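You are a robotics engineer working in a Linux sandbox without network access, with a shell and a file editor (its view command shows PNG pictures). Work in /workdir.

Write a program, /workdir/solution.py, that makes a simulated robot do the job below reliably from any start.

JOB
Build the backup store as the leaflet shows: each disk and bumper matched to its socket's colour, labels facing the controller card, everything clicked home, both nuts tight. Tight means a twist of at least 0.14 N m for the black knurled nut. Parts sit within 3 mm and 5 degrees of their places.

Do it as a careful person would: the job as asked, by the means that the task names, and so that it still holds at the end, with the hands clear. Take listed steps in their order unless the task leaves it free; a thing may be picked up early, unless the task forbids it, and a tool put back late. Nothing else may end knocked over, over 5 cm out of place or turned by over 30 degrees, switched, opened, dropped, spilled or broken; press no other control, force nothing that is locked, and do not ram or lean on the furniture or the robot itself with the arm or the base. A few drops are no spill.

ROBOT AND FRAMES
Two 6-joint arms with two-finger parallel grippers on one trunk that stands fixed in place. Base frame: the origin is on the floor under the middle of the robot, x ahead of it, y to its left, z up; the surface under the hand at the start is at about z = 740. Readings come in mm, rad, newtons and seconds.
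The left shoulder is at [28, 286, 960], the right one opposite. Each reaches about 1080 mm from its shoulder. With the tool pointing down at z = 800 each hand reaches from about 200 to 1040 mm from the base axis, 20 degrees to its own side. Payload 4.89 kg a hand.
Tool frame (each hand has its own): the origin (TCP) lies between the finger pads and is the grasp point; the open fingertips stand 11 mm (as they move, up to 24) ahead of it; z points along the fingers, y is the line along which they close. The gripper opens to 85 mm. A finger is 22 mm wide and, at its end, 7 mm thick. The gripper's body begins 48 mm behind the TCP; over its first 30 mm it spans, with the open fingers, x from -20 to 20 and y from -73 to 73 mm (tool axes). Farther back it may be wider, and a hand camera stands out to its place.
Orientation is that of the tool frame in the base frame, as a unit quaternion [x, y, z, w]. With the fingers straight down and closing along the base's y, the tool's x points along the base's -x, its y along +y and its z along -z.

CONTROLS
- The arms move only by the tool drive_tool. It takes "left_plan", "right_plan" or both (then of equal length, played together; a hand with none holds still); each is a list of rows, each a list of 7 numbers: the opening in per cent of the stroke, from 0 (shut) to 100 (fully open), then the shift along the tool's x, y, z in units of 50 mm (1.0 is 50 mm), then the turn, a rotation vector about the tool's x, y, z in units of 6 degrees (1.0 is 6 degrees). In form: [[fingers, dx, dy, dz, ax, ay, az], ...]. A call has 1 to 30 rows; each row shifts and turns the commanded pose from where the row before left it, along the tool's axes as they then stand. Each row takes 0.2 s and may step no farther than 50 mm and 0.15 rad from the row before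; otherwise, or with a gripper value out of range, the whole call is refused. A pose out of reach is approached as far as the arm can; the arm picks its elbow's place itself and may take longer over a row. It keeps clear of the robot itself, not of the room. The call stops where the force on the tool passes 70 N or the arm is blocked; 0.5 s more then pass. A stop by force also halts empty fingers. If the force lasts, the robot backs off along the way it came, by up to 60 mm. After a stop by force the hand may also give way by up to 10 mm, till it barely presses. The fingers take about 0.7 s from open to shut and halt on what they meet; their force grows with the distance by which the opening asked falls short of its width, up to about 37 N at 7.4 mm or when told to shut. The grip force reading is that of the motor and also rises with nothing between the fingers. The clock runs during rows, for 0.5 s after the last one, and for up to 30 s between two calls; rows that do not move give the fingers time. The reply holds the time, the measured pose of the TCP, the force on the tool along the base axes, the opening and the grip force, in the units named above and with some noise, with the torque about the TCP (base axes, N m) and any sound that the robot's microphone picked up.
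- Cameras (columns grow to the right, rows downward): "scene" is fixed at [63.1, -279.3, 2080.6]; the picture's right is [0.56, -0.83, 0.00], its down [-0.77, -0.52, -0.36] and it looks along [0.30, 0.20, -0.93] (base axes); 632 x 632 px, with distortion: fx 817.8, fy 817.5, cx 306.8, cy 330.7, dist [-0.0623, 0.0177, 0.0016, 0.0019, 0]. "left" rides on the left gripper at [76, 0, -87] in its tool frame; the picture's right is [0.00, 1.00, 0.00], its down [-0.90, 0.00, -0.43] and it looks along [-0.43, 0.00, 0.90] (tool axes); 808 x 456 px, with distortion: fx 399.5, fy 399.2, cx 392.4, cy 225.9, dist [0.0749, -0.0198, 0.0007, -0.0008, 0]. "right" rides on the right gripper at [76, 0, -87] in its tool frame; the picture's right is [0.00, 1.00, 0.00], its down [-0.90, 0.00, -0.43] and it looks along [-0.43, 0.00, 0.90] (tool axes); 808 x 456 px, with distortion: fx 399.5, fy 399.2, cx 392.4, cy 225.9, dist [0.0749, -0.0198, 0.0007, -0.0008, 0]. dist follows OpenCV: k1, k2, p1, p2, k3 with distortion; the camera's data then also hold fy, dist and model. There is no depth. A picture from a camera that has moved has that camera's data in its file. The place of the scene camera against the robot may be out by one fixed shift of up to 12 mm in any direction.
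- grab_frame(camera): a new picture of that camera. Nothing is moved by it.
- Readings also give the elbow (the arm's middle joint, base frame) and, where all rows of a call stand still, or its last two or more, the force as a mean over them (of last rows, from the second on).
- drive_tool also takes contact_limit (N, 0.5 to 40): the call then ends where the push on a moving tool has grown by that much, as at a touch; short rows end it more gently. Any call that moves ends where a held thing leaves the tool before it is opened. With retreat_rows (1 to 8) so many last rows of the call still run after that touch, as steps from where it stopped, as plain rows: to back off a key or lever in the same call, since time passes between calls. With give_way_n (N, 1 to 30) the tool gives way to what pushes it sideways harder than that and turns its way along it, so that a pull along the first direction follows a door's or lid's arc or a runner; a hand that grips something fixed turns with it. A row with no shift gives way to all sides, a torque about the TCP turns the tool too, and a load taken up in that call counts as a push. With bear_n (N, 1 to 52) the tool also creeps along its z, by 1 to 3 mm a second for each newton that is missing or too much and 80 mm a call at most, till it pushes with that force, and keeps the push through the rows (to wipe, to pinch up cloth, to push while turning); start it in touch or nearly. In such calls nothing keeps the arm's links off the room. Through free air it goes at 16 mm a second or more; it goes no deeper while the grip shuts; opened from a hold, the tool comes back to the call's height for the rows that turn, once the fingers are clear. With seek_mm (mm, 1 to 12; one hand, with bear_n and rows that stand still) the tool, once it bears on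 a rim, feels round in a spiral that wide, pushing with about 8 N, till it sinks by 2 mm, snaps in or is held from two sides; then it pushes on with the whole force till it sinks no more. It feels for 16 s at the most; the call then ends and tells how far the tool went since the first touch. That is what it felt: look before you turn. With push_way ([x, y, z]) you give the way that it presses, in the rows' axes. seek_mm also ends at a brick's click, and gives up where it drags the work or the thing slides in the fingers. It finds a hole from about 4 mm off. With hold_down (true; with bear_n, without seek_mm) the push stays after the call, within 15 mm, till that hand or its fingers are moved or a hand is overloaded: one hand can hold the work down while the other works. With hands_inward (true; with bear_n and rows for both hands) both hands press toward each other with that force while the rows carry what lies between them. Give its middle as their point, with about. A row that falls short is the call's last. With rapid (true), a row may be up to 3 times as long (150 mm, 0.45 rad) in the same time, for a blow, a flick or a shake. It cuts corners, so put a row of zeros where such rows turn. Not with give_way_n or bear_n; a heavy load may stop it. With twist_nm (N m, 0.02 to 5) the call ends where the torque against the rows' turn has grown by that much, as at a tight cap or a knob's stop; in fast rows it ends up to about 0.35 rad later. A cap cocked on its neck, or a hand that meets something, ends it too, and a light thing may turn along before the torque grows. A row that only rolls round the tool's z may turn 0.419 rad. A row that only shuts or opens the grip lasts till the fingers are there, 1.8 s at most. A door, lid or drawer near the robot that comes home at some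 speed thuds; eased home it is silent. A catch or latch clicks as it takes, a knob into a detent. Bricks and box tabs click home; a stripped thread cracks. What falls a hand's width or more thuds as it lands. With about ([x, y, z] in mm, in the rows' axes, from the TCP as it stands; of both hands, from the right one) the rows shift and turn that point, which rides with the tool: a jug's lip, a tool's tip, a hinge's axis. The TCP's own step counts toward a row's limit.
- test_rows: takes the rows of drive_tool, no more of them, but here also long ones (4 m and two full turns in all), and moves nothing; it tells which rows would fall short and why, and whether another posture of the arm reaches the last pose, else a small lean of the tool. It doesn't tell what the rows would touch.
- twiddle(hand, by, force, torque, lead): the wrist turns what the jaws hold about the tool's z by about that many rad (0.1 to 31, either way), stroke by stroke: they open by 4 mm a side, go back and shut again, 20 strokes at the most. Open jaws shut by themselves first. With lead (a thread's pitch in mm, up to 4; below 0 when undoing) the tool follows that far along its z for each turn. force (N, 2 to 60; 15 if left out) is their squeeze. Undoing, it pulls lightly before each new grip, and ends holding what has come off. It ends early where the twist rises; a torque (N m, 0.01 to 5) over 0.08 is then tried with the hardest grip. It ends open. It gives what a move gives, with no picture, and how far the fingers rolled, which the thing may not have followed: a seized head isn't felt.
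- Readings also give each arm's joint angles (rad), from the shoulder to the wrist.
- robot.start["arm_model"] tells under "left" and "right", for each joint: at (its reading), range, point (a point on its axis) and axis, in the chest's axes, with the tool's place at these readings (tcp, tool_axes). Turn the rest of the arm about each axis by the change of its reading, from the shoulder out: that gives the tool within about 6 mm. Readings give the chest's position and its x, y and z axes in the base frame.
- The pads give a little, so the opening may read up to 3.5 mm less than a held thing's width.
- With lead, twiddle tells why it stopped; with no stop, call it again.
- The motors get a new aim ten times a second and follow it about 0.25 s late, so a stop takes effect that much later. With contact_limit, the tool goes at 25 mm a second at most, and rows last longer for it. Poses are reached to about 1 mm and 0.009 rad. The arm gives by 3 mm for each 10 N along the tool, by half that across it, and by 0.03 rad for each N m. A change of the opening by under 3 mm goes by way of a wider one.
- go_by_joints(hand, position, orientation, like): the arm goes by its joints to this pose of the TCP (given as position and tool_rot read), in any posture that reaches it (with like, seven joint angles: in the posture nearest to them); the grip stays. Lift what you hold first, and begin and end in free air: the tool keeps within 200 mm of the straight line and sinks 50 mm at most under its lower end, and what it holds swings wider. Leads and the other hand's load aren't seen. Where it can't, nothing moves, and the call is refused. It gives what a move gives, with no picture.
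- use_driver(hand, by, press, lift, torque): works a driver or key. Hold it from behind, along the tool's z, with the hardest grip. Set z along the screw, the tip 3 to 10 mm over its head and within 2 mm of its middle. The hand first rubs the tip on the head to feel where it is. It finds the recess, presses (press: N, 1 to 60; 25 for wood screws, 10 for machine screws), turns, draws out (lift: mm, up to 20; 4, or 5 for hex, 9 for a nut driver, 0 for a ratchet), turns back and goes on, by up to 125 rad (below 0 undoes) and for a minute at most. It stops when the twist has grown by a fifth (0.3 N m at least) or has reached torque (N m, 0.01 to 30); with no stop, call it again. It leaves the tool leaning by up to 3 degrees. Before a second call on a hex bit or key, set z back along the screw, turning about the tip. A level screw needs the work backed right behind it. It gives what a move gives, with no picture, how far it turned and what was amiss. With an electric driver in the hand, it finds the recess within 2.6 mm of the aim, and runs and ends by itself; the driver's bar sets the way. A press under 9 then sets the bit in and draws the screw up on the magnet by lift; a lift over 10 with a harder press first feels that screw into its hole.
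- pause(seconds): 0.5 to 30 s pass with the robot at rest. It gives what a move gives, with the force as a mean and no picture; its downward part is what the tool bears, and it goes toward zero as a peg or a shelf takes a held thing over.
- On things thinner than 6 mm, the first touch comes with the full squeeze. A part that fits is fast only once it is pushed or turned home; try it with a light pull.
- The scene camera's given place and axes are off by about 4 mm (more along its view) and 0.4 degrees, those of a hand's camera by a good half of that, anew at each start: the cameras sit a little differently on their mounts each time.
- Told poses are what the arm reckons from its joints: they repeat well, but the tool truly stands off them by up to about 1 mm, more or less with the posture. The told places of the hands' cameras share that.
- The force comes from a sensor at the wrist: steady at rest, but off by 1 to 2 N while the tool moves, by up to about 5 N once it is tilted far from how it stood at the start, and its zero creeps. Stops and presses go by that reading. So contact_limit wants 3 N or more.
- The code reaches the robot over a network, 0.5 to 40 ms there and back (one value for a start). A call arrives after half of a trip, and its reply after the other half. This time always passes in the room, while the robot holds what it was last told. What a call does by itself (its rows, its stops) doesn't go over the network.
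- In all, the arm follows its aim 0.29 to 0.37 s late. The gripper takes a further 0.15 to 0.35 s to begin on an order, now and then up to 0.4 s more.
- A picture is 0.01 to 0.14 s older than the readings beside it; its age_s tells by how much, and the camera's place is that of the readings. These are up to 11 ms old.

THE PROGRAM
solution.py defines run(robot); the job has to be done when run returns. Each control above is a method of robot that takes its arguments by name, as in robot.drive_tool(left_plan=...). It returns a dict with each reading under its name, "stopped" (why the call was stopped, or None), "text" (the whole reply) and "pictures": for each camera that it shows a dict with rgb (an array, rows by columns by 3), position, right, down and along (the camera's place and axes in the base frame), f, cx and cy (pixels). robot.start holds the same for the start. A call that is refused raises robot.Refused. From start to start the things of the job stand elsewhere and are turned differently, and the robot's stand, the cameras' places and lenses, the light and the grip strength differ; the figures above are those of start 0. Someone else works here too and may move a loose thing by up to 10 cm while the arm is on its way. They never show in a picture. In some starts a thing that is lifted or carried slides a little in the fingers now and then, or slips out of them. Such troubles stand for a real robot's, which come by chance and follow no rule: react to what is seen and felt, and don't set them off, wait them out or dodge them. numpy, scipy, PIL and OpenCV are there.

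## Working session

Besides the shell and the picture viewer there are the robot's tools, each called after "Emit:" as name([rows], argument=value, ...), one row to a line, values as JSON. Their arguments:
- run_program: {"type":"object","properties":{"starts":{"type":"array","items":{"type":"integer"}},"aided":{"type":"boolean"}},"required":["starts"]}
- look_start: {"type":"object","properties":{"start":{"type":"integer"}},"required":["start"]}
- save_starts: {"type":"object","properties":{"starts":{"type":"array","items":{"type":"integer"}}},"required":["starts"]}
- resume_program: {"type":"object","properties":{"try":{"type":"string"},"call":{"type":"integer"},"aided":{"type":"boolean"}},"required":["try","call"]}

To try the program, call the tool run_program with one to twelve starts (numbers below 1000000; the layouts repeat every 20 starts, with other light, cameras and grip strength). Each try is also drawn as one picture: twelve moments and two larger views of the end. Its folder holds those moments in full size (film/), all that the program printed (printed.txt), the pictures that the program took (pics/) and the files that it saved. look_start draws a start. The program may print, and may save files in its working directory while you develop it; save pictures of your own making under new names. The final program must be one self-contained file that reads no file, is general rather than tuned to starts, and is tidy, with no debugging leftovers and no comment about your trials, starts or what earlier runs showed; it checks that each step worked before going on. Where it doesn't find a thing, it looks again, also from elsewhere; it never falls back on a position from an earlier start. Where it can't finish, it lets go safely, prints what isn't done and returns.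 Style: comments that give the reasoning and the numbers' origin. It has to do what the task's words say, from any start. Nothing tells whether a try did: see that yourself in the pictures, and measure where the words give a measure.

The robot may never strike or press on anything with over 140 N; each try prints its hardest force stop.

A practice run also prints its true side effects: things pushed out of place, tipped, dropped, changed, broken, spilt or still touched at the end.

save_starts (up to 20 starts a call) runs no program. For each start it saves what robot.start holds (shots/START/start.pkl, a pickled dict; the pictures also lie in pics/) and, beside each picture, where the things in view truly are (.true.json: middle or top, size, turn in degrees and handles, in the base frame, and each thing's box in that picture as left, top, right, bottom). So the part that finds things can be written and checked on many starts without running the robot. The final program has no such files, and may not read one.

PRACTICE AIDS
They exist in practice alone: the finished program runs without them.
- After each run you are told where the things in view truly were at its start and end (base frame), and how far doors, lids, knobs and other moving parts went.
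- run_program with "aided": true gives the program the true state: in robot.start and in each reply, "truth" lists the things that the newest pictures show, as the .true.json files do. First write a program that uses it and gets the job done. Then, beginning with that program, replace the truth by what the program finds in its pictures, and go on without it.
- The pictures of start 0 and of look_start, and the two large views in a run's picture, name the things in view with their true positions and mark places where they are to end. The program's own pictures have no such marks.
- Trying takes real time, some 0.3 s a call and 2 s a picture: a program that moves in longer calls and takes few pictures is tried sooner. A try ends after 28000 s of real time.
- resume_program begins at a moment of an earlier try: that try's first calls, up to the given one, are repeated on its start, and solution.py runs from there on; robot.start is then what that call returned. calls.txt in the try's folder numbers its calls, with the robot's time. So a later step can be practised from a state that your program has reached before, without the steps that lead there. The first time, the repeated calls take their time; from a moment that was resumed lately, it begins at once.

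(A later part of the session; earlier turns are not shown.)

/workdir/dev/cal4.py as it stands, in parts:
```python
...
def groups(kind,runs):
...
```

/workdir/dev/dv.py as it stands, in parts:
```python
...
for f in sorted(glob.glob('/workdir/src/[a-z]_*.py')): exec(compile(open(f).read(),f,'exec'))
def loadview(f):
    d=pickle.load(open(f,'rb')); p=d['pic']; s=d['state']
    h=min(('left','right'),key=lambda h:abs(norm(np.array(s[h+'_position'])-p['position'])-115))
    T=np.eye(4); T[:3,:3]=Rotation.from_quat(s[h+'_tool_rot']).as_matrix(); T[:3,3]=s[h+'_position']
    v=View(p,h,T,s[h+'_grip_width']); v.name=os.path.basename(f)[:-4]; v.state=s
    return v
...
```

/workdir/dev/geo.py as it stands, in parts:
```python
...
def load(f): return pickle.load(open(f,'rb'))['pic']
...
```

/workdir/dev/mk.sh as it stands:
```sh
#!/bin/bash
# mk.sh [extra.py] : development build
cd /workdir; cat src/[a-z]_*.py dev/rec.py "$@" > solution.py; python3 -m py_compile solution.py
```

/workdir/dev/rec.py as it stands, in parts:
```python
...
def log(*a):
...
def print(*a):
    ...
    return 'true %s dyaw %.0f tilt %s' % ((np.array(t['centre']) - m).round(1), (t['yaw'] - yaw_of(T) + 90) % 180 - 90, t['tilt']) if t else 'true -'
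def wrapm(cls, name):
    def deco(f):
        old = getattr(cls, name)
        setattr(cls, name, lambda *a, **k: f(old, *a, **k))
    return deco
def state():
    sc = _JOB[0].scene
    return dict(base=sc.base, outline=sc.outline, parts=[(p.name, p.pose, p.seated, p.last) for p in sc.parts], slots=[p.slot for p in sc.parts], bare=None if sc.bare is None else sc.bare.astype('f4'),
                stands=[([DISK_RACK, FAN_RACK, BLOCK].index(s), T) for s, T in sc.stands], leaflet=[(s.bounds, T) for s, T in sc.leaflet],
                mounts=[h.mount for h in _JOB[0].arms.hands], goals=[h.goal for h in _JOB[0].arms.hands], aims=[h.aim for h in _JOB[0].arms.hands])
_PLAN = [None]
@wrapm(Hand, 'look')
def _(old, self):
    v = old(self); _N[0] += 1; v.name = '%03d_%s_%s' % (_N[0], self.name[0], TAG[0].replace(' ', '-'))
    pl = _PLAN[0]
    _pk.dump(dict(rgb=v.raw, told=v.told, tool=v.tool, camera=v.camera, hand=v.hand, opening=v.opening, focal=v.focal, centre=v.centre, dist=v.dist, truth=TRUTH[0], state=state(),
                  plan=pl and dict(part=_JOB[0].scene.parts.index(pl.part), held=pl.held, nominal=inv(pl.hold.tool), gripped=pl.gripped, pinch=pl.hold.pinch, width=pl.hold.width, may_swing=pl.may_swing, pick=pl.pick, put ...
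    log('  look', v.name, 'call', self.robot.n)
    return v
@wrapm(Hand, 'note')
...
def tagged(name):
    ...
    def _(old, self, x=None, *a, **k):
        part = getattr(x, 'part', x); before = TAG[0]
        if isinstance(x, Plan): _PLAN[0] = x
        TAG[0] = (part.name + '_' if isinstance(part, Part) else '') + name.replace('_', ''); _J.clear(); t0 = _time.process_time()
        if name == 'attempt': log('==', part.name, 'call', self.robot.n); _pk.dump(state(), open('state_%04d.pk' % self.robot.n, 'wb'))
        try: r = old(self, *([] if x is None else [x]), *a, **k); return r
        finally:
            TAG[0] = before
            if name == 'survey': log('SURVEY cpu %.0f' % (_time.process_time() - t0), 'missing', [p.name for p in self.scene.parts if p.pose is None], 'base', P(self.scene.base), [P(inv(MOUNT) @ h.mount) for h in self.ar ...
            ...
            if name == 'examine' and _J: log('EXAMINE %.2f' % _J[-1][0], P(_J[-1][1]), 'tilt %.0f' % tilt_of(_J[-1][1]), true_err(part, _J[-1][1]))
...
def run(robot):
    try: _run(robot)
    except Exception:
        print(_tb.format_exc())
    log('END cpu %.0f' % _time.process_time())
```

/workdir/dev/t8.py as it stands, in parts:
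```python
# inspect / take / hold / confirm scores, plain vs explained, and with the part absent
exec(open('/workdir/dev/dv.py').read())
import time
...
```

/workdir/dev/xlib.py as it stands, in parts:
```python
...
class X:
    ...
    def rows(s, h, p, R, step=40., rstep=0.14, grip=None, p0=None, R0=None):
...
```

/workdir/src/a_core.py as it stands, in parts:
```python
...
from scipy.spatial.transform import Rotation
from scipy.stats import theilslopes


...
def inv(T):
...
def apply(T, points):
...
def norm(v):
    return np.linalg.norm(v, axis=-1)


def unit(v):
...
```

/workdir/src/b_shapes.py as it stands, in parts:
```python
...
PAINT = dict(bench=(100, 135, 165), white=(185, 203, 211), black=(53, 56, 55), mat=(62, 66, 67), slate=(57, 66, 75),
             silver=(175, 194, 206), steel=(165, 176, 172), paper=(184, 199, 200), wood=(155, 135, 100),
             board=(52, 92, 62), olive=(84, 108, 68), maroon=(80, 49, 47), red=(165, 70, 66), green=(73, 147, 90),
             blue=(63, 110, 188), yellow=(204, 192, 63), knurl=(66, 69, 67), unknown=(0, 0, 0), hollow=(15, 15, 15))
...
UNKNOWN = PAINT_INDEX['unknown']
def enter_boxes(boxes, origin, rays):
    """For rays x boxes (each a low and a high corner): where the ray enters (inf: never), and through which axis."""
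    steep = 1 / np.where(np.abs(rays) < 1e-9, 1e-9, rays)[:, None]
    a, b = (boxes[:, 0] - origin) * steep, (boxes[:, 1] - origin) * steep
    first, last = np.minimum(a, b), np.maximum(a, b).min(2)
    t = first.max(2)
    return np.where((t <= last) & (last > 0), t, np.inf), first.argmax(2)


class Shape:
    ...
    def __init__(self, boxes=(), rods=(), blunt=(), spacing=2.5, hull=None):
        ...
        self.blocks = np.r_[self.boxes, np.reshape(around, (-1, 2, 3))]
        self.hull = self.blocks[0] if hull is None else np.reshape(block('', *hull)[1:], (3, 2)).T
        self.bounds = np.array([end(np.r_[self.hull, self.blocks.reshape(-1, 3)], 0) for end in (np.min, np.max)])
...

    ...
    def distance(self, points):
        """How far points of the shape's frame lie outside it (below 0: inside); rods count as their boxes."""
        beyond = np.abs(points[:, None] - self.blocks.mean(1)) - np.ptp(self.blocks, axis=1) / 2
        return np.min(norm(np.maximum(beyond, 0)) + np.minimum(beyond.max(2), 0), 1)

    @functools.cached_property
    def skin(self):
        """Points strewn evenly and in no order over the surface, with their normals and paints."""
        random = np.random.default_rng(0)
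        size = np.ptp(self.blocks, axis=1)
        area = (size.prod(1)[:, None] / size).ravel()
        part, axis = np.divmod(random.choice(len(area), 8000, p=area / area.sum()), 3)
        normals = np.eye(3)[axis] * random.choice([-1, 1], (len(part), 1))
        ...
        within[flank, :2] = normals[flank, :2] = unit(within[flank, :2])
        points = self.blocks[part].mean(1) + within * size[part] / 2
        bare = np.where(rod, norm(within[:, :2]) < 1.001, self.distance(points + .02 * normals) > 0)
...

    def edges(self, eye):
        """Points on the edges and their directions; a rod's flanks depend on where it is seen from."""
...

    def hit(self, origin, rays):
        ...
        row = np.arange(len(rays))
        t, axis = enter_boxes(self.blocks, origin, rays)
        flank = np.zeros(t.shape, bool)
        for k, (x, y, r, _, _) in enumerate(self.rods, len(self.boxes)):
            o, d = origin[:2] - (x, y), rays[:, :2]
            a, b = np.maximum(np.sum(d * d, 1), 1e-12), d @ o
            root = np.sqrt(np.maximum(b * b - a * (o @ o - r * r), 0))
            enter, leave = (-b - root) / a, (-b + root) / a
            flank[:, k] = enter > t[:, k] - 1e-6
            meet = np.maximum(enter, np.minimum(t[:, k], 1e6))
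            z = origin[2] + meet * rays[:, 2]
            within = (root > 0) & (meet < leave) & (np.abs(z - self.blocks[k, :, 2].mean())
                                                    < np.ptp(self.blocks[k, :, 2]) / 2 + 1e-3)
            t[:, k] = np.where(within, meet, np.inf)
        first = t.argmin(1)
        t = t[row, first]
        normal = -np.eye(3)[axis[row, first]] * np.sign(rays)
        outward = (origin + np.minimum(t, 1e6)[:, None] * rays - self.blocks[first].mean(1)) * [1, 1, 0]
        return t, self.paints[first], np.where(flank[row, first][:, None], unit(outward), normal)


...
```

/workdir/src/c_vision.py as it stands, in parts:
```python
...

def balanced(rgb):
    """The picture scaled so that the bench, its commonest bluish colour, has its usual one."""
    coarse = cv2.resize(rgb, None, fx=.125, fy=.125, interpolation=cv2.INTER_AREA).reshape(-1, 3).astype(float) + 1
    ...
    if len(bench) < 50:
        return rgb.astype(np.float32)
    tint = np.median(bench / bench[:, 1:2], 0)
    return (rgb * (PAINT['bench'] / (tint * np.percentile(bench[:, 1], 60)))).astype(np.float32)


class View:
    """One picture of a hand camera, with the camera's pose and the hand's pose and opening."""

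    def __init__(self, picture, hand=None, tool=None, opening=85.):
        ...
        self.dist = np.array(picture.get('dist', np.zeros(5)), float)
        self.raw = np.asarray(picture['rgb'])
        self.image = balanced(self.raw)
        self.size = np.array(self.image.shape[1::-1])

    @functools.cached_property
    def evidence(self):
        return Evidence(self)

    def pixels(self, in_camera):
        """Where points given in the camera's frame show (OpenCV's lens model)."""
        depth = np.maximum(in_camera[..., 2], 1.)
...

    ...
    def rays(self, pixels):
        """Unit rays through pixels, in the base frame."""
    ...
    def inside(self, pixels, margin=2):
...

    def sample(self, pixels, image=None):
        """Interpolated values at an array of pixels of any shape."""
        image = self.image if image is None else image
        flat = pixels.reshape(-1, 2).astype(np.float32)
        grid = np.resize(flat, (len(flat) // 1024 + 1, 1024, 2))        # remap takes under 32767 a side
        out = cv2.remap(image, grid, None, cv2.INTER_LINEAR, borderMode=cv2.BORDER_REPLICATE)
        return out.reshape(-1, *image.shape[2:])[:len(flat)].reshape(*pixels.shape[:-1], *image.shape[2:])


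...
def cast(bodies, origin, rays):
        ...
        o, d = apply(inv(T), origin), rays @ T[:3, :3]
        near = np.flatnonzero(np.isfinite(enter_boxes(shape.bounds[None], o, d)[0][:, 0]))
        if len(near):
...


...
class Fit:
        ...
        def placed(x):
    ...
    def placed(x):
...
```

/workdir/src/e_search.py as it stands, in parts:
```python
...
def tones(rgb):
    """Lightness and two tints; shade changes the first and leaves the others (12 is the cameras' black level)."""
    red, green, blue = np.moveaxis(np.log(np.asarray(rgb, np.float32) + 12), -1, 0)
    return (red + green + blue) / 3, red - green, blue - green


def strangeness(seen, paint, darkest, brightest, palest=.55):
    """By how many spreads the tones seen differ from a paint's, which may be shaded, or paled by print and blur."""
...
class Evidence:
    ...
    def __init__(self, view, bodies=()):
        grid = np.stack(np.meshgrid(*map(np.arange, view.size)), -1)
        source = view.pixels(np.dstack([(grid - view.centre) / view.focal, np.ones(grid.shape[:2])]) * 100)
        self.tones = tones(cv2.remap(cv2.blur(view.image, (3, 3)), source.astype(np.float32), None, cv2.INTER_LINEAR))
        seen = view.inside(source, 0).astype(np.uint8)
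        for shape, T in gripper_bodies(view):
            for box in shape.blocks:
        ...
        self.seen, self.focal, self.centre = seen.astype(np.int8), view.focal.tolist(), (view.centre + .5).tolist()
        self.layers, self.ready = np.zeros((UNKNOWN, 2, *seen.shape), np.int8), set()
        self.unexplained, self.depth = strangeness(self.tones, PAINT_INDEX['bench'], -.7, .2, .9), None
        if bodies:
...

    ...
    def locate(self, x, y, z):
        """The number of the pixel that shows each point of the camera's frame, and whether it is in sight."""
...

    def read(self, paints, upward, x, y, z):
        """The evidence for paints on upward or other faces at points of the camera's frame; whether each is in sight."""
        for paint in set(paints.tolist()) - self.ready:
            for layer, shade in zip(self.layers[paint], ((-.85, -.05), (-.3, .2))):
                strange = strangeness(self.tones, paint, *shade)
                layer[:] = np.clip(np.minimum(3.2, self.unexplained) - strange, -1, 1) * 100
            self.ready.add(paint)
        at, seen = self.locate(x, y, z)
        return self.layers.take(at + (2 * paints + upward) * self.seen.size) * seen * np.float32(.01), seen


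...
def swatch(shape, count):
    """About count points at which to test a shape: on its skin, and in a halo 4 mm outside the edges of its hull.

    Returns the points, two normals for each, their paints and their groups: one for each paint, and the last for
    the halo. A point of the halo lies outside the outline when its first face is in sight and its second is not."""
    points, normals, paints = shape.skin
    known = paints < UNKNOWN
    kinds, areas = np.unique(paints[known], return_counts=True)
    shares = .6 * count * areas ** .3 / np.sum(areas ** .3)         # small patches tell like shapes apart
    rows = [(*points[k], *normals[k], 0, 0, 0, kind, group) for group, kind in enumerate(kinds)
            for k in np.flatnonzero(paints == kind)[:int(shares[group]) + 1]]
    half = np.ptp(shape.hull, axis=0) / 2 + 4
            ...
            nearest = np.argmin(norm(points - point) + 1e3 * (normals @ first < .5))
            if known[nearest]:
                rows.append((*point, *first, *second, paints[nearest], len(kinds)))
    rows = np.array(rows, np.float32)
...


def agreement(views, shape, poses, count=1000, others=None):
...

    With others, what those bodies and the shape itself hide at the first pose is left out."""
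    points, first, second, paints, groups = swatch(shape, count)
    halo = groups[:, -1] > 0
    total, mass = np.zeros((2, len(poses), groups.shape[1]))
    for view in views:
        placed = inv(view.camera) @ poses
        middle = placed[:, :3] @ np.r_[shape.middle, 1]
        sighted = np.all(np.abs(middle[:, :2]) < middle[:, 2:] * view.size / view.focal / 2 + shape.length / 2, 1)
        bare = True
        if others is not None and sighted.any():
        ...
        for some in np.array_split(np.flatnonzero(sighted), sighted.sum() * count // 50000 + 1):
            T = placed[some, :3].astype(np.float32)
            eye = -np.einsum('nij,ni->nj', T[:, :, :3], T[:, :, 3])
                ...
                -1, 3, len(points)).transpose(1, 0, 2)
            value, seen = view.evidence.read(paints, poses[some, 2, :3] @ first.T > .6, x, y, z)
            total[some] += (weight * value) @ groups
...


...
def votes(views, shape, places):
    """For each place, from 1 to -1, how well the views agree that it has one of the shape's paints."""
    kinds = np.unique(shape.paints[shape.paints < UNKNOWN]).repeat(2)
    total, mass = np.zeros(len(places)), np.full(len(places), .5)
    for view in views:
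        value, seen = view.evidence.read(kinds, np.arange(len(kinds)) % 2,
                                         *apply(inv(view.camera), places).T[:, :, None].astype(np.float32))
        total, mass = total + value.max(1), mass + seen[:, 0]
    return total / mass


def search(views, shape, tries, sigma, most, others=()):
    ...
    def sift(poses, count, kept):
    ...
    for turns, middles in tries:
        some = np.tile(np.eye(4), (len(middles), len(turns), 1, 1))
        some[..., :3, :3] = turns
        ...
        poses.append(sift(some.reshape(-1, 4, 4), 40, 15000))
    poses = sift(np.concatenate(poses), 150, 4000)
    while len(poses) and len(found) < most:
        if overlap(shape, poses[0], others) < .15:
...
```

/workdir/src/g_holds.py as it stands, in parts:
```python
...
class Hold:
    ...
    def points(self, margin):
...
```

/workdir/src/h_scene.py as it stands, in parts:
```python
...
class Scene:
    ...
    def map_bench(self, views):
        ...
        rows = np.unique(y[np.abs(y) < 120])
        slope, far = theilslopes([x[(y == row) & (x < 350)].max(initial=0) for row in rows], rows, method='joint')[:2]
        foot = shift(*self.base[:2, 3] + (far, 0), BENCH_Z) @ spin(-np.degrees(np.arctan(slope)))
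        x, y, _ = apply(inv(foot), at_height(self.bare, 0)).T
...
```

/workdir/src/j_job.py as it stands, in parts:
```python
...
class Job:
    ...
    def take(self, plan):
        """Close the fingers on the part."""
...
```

```bash
cd /workdir && cp -r src src_old4 && python3 - <<'EOF'
def sub(f,a,b):
    s=open(f).read(); assert s.count(a)==1,(f,a,s.count(a)); open(f,'w').write(s.replace(a,b))
f='src/b_shapes.py'
sub(f,'''    """For rays x boxes (each a low and a high corner): where the ray enters (inf: never), and through which axis."""
    steep = 1 / np.where(np.abs(rays) < 1e-9, 1e-9, rays)[:, None]
    a, b = (boxes[:, 0] - origin) * steep, (boxes[:, 1] - origin) * steep
    first, last = np.minimum(a, b), np.maximum(a, b).min(2)
    t = first.max(2)
    return np.where((t <= last) & (last > 0), t, np.inf), first.argmax(2)
''','''    """For boxes (each a low and a high corner) x rays: where the ray enters (inf: never); also for each axis alone."""
    steep = np.ascontiguousarray(1 / np.where(np.abs(rays) < 1e-9, 1e-9, rays).T)
    a, b = (boxes[:, 0] - origin)[:, :, None] * steep, (boxes[:, 1] - origin)[:, :, None] * steep
    first, last = np.minimum(a, b), np.maximum(a, b).min(1)
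    t = first.max(1)
    return np.where((t <= last) & (last > 0), t, np.inf), first
''')
sub(f,'''        t, axis = enter_boxes(self.blocks, origin, rays)
''','''        t, by_axis = enter_boxes(self.blocks, origin, rays)
''')
sub(f,'''            flank[:, k] = enter > t[:, k] - 1e-6
            meet = np.maximum(enter, np.minimum(t[:, k], 1e6))
            z = origin[2] + meet * rays[:, 2]
            within = (root > 0) & (meet < leave) & (np.abs(z - self.blocks[k, :, 2].mean())
                                                    < np.ptp(self.blocks[k, :, 2]) / 2 + 1e-3)
            t[:, k] = np.where(within, meet, np.inf)
        first = t.argmin(1)
        t = t[row, first]
        normal = -np.eye(3)[axis[row, first]] * np.sign(rays)
        outward = (origin + np.minimum(t, 1e6)[:, None] * rays - self.blocks[first].mean(1)) * [1, 1, 0]
        return t, self.paints[first], np.where(flank[row, first][:, None], unit(outward), normal)
''','''            flank[k] = enter > t[k] - 1e-6
            meet = np.maximum(enter, np.minimum(t[k], 1e6))
            z = origin[2] + meet * rays[:, 2]
            t[k] = np.where((root > 0) & (meet < leave) & (z > z0 - 1e-3) & (z < z1 + 1e-3), meet, np.inf)
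        first = t.argmin(0)
        t, flank = t[first, row], flank[first, row]
        normal = -np.eye(3)[by_axis[first, :, row].argmax(1)] * np.sign(rays)
        normal[flank, :2] = unit(origin[:2] + np.minimum(t[flank, None], 1e6) * rays[flank, :2]
                                 - self.centres[first[flank], :2])
        return t, self.paints[first], normal * np.where(flank[:, None], (1, 1, 0), 1)
''')
sub(f,'for k, (x, y, r, _, _) in enumerate(self.rods, len(self.boxes)):','for k, (x, y, r, z0, z1) in enumerate(self.rods, len(self.boxes)):')
sub(f,"np.maximum(np.sum(d * d, 1), 1e-12), d @ o","np.maximum(norm(d) ** 2, 1e-12), d @ o")
sub(f,'''        self.hull = self.blocks[0] if''','''        self.centres, self.sizes = self.blocks.mean(1), np.ptp(self.blocks, axis=1)
        self.hull = self.blocks[0] if''')
sub(f,'''        beyond = np.abs(points[:, None] - self.blocks.mean(1)) - np.ptp(self.blocks, axis=1) / 2
        return np.min(norm(np.maximum(beyond, 0)) + np.minimum(beyond.max(2), 0), 1)
''','''        beyond = np.abs(np.ascontiguousarray(points.T) - self.centres[:, :, None]) - self.sizes[:, :, None] / 2
        return np.min(np.linalg.norm(np.maximum(beyond, 0), axis=1) + np.minimum(beyond.max(1), 0), 0)
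''')
sub(f,'''        size = np.ptp(self.blocks, axis=1)
        area = (size.prod(1)[:, None] / size).ravel()
''','''        area = (self.sizes.prod(1)[:, None] / self.sizes).ravel()
''')
sub(f,"points = self.blocks[part].mean(1) + within * size[part] / 2","points = self.centres[part] + within * self.sizes[part] / 2")
f='src/a_core.py'
sub(f,"    return np.linalg.norm(v, axis=-1)\n","    return np.sqrt(np.einsum('...i,...i', v, v))\n")
sub(f,"from scipy.stats import theilslopes\n","")
f='src/c_vision.py'
sub(f,"enter_boxes(shape.bounds[None], o, d)[0][:, 0]","enter_boxes(shape.bounds[None], o, d)[0][0]")
sub(f,'''def balanced(rgb):
    """The picture scaled so that the bench, its commonest bluish colour, has its usual one."""''','''def balance(rgb):
    """The gains that give the bench, a picture's commonest bluish colour, its usual one."""''')
sub(f,'''        return rgb.astype(np.float32)
''','''        return np.ones(3)
''')
sub(f,'''    return (rgb * (PAINT['bench'] / (tint * np.percentile(bench[:, 1], 60)))).astype(np.float32)
''','''    return PAINT['bench'] / (tint * np.percentile(bench[:, 1], 60))
''')
sub(f,'''        self.raw = np.asarray(picture['rgb'])
        self.image = balanced(self.raw)
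        self.size = np.array(self.image.shape[1::-1])
''','''        self.rgb = np.ascontiguousarray(picture['rgb'])
        self.gain, self.size = balance(self.rgb).astype(np.float32), np.array(self.rgb.shape[1::-1])
''')
sub(f,'''    def sample(self, pixels, image=None):
        """Interpolated values at an array of pixels of any shape."""
        image = self.image if image is None else image
''','''    def sample(self, pixels):
        """The balanced colours at an array of pixels of any shape."""
''')
sub(f,'''        out = cv2.remap(image, grid, None, cv2.INTER_LINEAR, borderMode=cv2.BORDER_REPLICATE)
        return out.reshape(-1, *image.shape[2:])[:len(flat)].reshape(*pixels.shape[:-1], *image.shape[2:])
''','''        out = cv2.remap(self.rgb, grid, None, cv2.INTER_LINEAR, borderMode=cv2.BORDER_REPLICATE)
        return out.reshape(-1, 3)[:len(flat)].reshape(*pixels.shape[:-1], 3) * self.gain
''')
sub(f,'''

class View:''','''

@functools.lru_cache(2)
def lens_map(focal, centre, dist, size):
    """For each pixel of a picture without distortion, the pixel of the real one."""
    K = np.array([[focal[0], 0, centre[0]], [0, focal[1], centre[1]], [0, 0, 1]])
    return cv2.initUndistortRectifyMap(K, np.array(dist), None, K, size, cv2.CV_32FC2)[0]


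class View:''')
f='src/e_search.py'
sub(f,'''        grid = np.stack(np.meshgrid(*map(np.arange, view.size)), -1)
        source = view.pixels(np.dstack([(grid - view.centre) / view.focal, np.ones(grid.shape[:2])]) * 100)
        self.tones = tones(cv2.remap(cv2.blur(view.image, (3, 3)), source.astype(np.float32), None, cv2.INTER_LINEAR))
        seen = view.inside(source, 0).astype(np.uint8)
''','''        source = lens_map(*[tuple(values.tolist()) for values in (view.focal, view.centre, view.dist, view.size)])
        self.tones = tones(cv2.remap(cv2.blur(view.rgb * view.gain, (3, 3)), source, None, cv2.INTER_LINEAR))
        seen = cv2.inRange(source, (0, 0), (view.size - 1).tolist()) // 255
''')
sub(f,"        self.layers, self.ready = np.zeros((UNKNOWN, 2, *seen.shape), np.int8), set()\n","        self.layers = self.kinds = None\n")
sub(f,'''    def read(self, paints, upward, x, y, z):
        """The evidence for paints on upward or other faces at points of the camera's frame; whether each is in sight."""
        for paint in set(paints.tolist()) - self.ready:
            for layer, shade in zip(self.layers[paint], ((-.85, -.05), (-.3, .2))):
                strange = strangeness(self.tones, paint, *shade)
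                layer[:] = np.clip(np.minimum(3.2, self.unexplained) - strange, -1, 1) * 100
            self.ready.add(paint)
        at, seen = self.locate(x, y, z)
        return self.layers.take(at + (2 * paints + upward) * self.seen.size) * seen * np.float32(.01), seen
''','''    def read(self, shape, kind, upward, x, y, z):
        """The evidence for a shape's kinds of paint, on upward or other faces, at points of the camera's frame.

        Also whether each point is in sight."""
        if self.kinds != shape.kinds:
            self.kinds, limit = shape.kinds, np.minimum(3.2, self.unexplained)
            self.layers = np.array([(np.clip(limit - strangeness(self.tones, paint, *shade), -1, 1) * 100).astype(np.int8)
                                    for paint in shape.kinds for shade in ((-.85, -.05), (-.3, .2))])
        at, seen = self.locate(x, y, z)
        return self.layers.take(at + (2 * kind + upward) * self.seen.size) * seen * np.float32(.01), seen
''')
sub(f,"Returns the points, two normals for each, their paints and their groups: one for each paint, and the last for\n    the halo.","Returns the points, two normals for each, their kinds of paint and their groups: one for each kind, and the last\n    for the halo.")
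sub(f,'''    known = paints < UNKNOWN
    kinds, areas = np.unique(paints[known], return_counts=True)
''','''    kinds = shape.kinds
    areas = np.bincount(paints, minlength=UNKNOWN)[kinds]
''')
sub(f,"rows = [(*points[k], *normals[k], 0, 0, 0, kind, group) for group, kind in enumerate(kinds)\n            for k in np.flatnonzero(paints == kind)[:int(shares[group]) + 1]]",
 "rows = [(*points[k], *normals[k], 0, 0, 0, kind, kind) for kind, paint in enumerate(kinds)\n            for k in np.flatnonzero(paints == paint)[:int(shares[kind]) + 1]]")
sub(f,'''            if known[nearest]:
                rows.append((*point, *first, *second, paints[nearest], len(kinds)))''','''            if paints[nearest] in kinds:
                rows.append((*point, *first, *second, kinds.index(paints[nearest]), len(kinds)))''')
sub(f,"points, first, second, paints, groups = swatch(shape, count)","points, first, second, kind, groups = swatch(shape, count)")
sub(f,"view.evidence.read(paints, poses","view.evidence.read(shape, kind, poses")
sub(f,'''    kinds = np.unique(shape.paints[shape.paints < UNKNOWN]).repeat(2)
''','''    kind, upward = np.divmod(np.arange(2 * len(shape.kinds), dtype=np.int32)[:, None], 2)
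''')
sub(f,'''        value, seen = view.evidence.read(kinds, np.arange(len(kinds)) % 2,
                                         *apply(inv(view.camera), places).T[:, :, None].astype(np.float32))
        total, mass = total + value.max(1), mass + seen[:, 0]
''','''        value, seen = view.evidence.read(shape, kind, upward, *apply(inv(view.camera), places).T.astype(np.float32))
        total, mass = total + value.max(0), mass + seen
''')
sub(f,"red, green, blue = np.moveaxis(np.log(np.asarray(rgb, np.float32) + 12), -1, 0)","red, green, blue = np.moveaxis(np.log(np.asarray(rgb, np.float32) + 12), -1, 0)")
sub(f,'''        some = np.tile(np.eye(4), (len(middles), len(turns), 1, 1))''','''        some = np.tile(np.eye(4, dtype=np.float32), (len(middles), len(turns), 1, 1))''')
sub(f,"    poses = sift(np.concatenate(poses), 150, 4000)\n","    poses = sift(np.concatenate(poses), 150, 4000).astype(float)\n")
sub(f,'''        placed = inv(view.camera) @ poses
        middle = placed[:, :3] @ np.r_[shape.middle, 1]
        sighted = np.all(np.abs(middle[:, :2]) < middle[:, 2:] * view.size / view.focal / 2 + shape.length / 2, 1)
''','''        x, y, z = apply(inv(view.camera), middles).T
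        wide, high = view.size / view.focal / 2
        sighted = (np.abs(x) < z * wide + shape.length / 2) & (np.abs(y) < z * high + shape.length / 2)
''')
sub(f,'''    halo = groups[:, -1] > 0
''','''    halo, middles = groups[:, -1] > 0, poses[:, :3] @ np.r_[shape.middle, 1]
''')
sub(f,"T = placed[some, :3].astype(np.float32)","T = (inv(view.camera)[:3] @ poses[some]).astype(np.float32)")
f='src/b_shapes.py'
sub(f,'''    def edges(self, eye):''','''    @functools.cached_property
    def kinds(self):
        """The paints that show on it."""
        return sorted(paint for paint in set(self.skin[2].tolist()) if paint < UNKNOWN)

    def edges(self, eye):''')
f='src/h_scene.py'
sub(f,'''        slope, far = theilslopes([x[(y == row) & (x < 350)].max(initial=0) for row in rows], rows, method='joint')[:2]
''','''        ends = np.array([x[(y == row) & (x < 350)].max(initial=0) for row in rows])
        slope = np.median([(b - a) / (q - p) for (p, a), (q, b) in itertools.combinations(zip(rows, ends), 2)])
        far = np.median(ends - slope * rows)
''')
# dev side
sub('dev/rec.py',"rgb=v.raw,","rgb=v.rgb,")
sub('dev/rec.py',"log('==', part.name, 'call', self.robot.n); _pk.dump(state(), open('state_%04d.pk' % self.robot.n, 'wb'))","n = self.arms.hands[0].robot.n; log('==', part.name, 'call', n, 'cpu %.0f' % _time.process_time()); _pk.dump(state(), open('state_%04d.pk' % n, 'wb'))")
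s=open('dev/dv.py').read().replace("def loadview(f):","View.image=property(lambda v:v.rgb*v.gain); View.raw=property(lambda v:v.rgb)\ndef loadview(f):"); open('dev/dv.py','w').write(s)
EOF
OMP_NUM_THREADS=1 python3 dev/m1.py 012_start22 b 2>&1 | cut -c1-150 | grep -v '^$'; python3 -c "
import pickle,numpy as np
a,b=[pickle.load(open('/tmp/poses_%s.pk'%k,'rb')) for k in 'ab']
print([round(float(np.linalg.norm((p-q)[:3,3])),1) for p,q in zip(a,b)])"
```

```text
import peak 87 MB now 87 MB cpu 1
load peak 107 MB now 107 MB cpu 2
Traceback (most recent call last):
  File "/workdir/dev/m1.py", line 9, in <module>
    sc.find_base(vs[:2]); rss('base'); vs=vs[2:];
    ~~~~~~~~~~~~^^^^^^^^
  File "/workdir/src/h_scene.py", line 116, in find_base
    score, T = best(search(views, shape, [lying_tries(views, shape, STANCES[0], floors)], UPRIGHT, 4))
                                          ~~~~~~~~~~~^^^^^^^^^^^^^^^^^^^^^^^^^^^^^^^^^^
  File "/workdir/src/h_scene.py", line 44, in lying_tries
    vote = votes(views, shape, middles)
  File "/workdir/src/e_search.py", line 161, in votes
    value, seen = view.evidence.read(shape, kind, upward, *apply(inv(view.camera), places).T.astype(np.float32))
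                  ^^^^^^^^^^^^^
  File "/workdir/src/c_vision.py", line 42, in evidence
    return Evidence(self)
  File "/workdir/src/e_search.py", line 31, in __init__
    seen = cv2.inRange(source, (0, 0), (view.size - 1).tolist()) // 255
           ~~~~~~~~~~~^^^^^^^^^^^^^^^^^^^^^^^^^^^^^^^^^^^^^^^^^^
cv2.error: OpenCV(4.12.0) :-1: error: (-5:Bad argument) in function 'inRange'
> Overload resolution failed:
>  - upperb is not a numpy array, neither a scalar
>  - Expected Ptr<cv::UMat> for argument 'upperb'Traceback (most recent call last):
  File "<string>", line 3, in <module>
    a,b=[pickle.load(open('/tmp/poses_%s.pk'%k,'rb')) for k in 'ab']
                     ~~~~^^^^^^^^^^^^^^^^^^^^^^^^^^^
FileNotFoundError: [Errno 2] No such file or directory: '/tmp/poses_b.pk'
```

```bash
cd /workdir && sed -i 's/cv2.inRange(source, (0, 0), (view.size - 1).tolist())/cv2.inRange(source, (0, 0), tuple((view.size - 1).tolist()))/' src/e_search.py && OMP_NUM_THREADS=1 python3 dev/m1.py 012_start22 b 2>&1 | cut -c1-150 | grep -v '^$'; python3 -c "
import pickle,numpy as np
a,b=[pickle.load(open('/tmp/poses_%s.pk'%k,'rb')) for k in 'ab']
print([round(float(np.linalg.norm((p-q)[:3,3])),1) for p,q in zip(a,b)])"
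```

```text
import peak 87 MB now 87 MB cpu 1
load peak 107 MB now 107 MB cpu 2
base peak 153 MB now 149 MB cpu 2
cal peak 221 MB now 116 MB cpu 7
bench peak 221 MB now 202 MB cpu 7
all peak 259 MB now 257 MB cpu 55
[]
         10540967 function calls (10540949 primitive calls) in 53.161 seconds
   Ordered by: internal time
   List reduced from 311 to 12 due to restriction <12>
   ncalls  tottime  percall  cumtime  percall filename:lineno(function)
     1721    9.517    0.006   32.878    0.019 /workdir/src/e_search.py:105(agreement)
    75983    5.456    0.000    6.948    0.000 /workdir/src/b_shapes.py:18(enter_boxes)
     1558    5.284    0.003    5.626    0.004 /workdir/src/e_search.py:11(strangeness)
   356427    2.581    0.000    2.581    0.000 {method 'reduce' of 'numpy.ufunc' objects}
    59010    2.477    0.000    2.477    0.000 {method 'take' of 'numpy.ndarray' objects}
    67900    2.090    0.000    3.179    0.000 /workdir/src/c_vision.py:44(pixels)
    29504    2.090    0.000    4.118    0.000 /workdir/src/e_search.py:58(locate)
    29492    1.712    0.000   13.206    0.000 /workdir/src/e_search.py:66(read)
   154566    1.604    0.000    1.604    0.000 {built-in method numpy._core._multiarray_umath.c_einsum}
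     9260    1.424    0.000    6.443    0.001 /workdir/src/b_shapes.py:100(hit)
       79    1.378    0.017    2.811    0.036 /workdir/src/e_search.py:78(swatch)
     5087    1.321    0.000   11.989    0.002 /workdir/src/c_vision.py:76(cast)
[0.0, 0.0, 0.3, 0.0, 0.0, 0.1, 0.0, 0.3, 1.1, 0.1, 0.0, 0.1, 0.1, 0.1, 0.1, 0.0, 0.0]
```

```bash
cd /workdir && python3 - <<'EOF'
s=open('dev/rec.py').read()
a=s.index("def wrapm(cls, name):"); b=s.index("def state():")
s=s[:a]+'''def wrapm(cls, name):
    """logging wrapper; an error in the logging itself is noted and the wrapped call's outcome stands"""
    def deco(f):
        old = getattr(cls, name)
        def new(*a, **k):
            out = []
            def inner(*a2, **k2):
                try: out.append((True, old(*a2, **k2)))
                except Exception as e: out.append((False, e)); raise
                return out[-1][1]
            try: return f(inner, *a, **k)
            except Exception as e:
                if not out or out[-1][1] is not e: log('LOGERR', name, repr(e))
                if not out: return old(*a, **k)
                if out[-1][0]: return out[-1][1]
                raise out[-1][1]
        setattr(cls, name, new)
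    return deco
'''+s[b:]
s=s.replace("        print(_tb.format_exc())","        log('Trace', _tb.format_exc()); _bi.print('CRASH', _tb.format_exc().split('\\n')[-2])")
s=s.replace("log('END cpu %.0f' % _time.process_time())","import resource; log('END cpu %.0f mem %d' % (_time.process_time(), resource.getrusage(0).ru_maxrss / 1024))")
open('dev/rec.py','w').write(s)
EOF
dev/mk.sh; rm -rf runs/012_start2[2346]/pics
```

```text
(no output)
```

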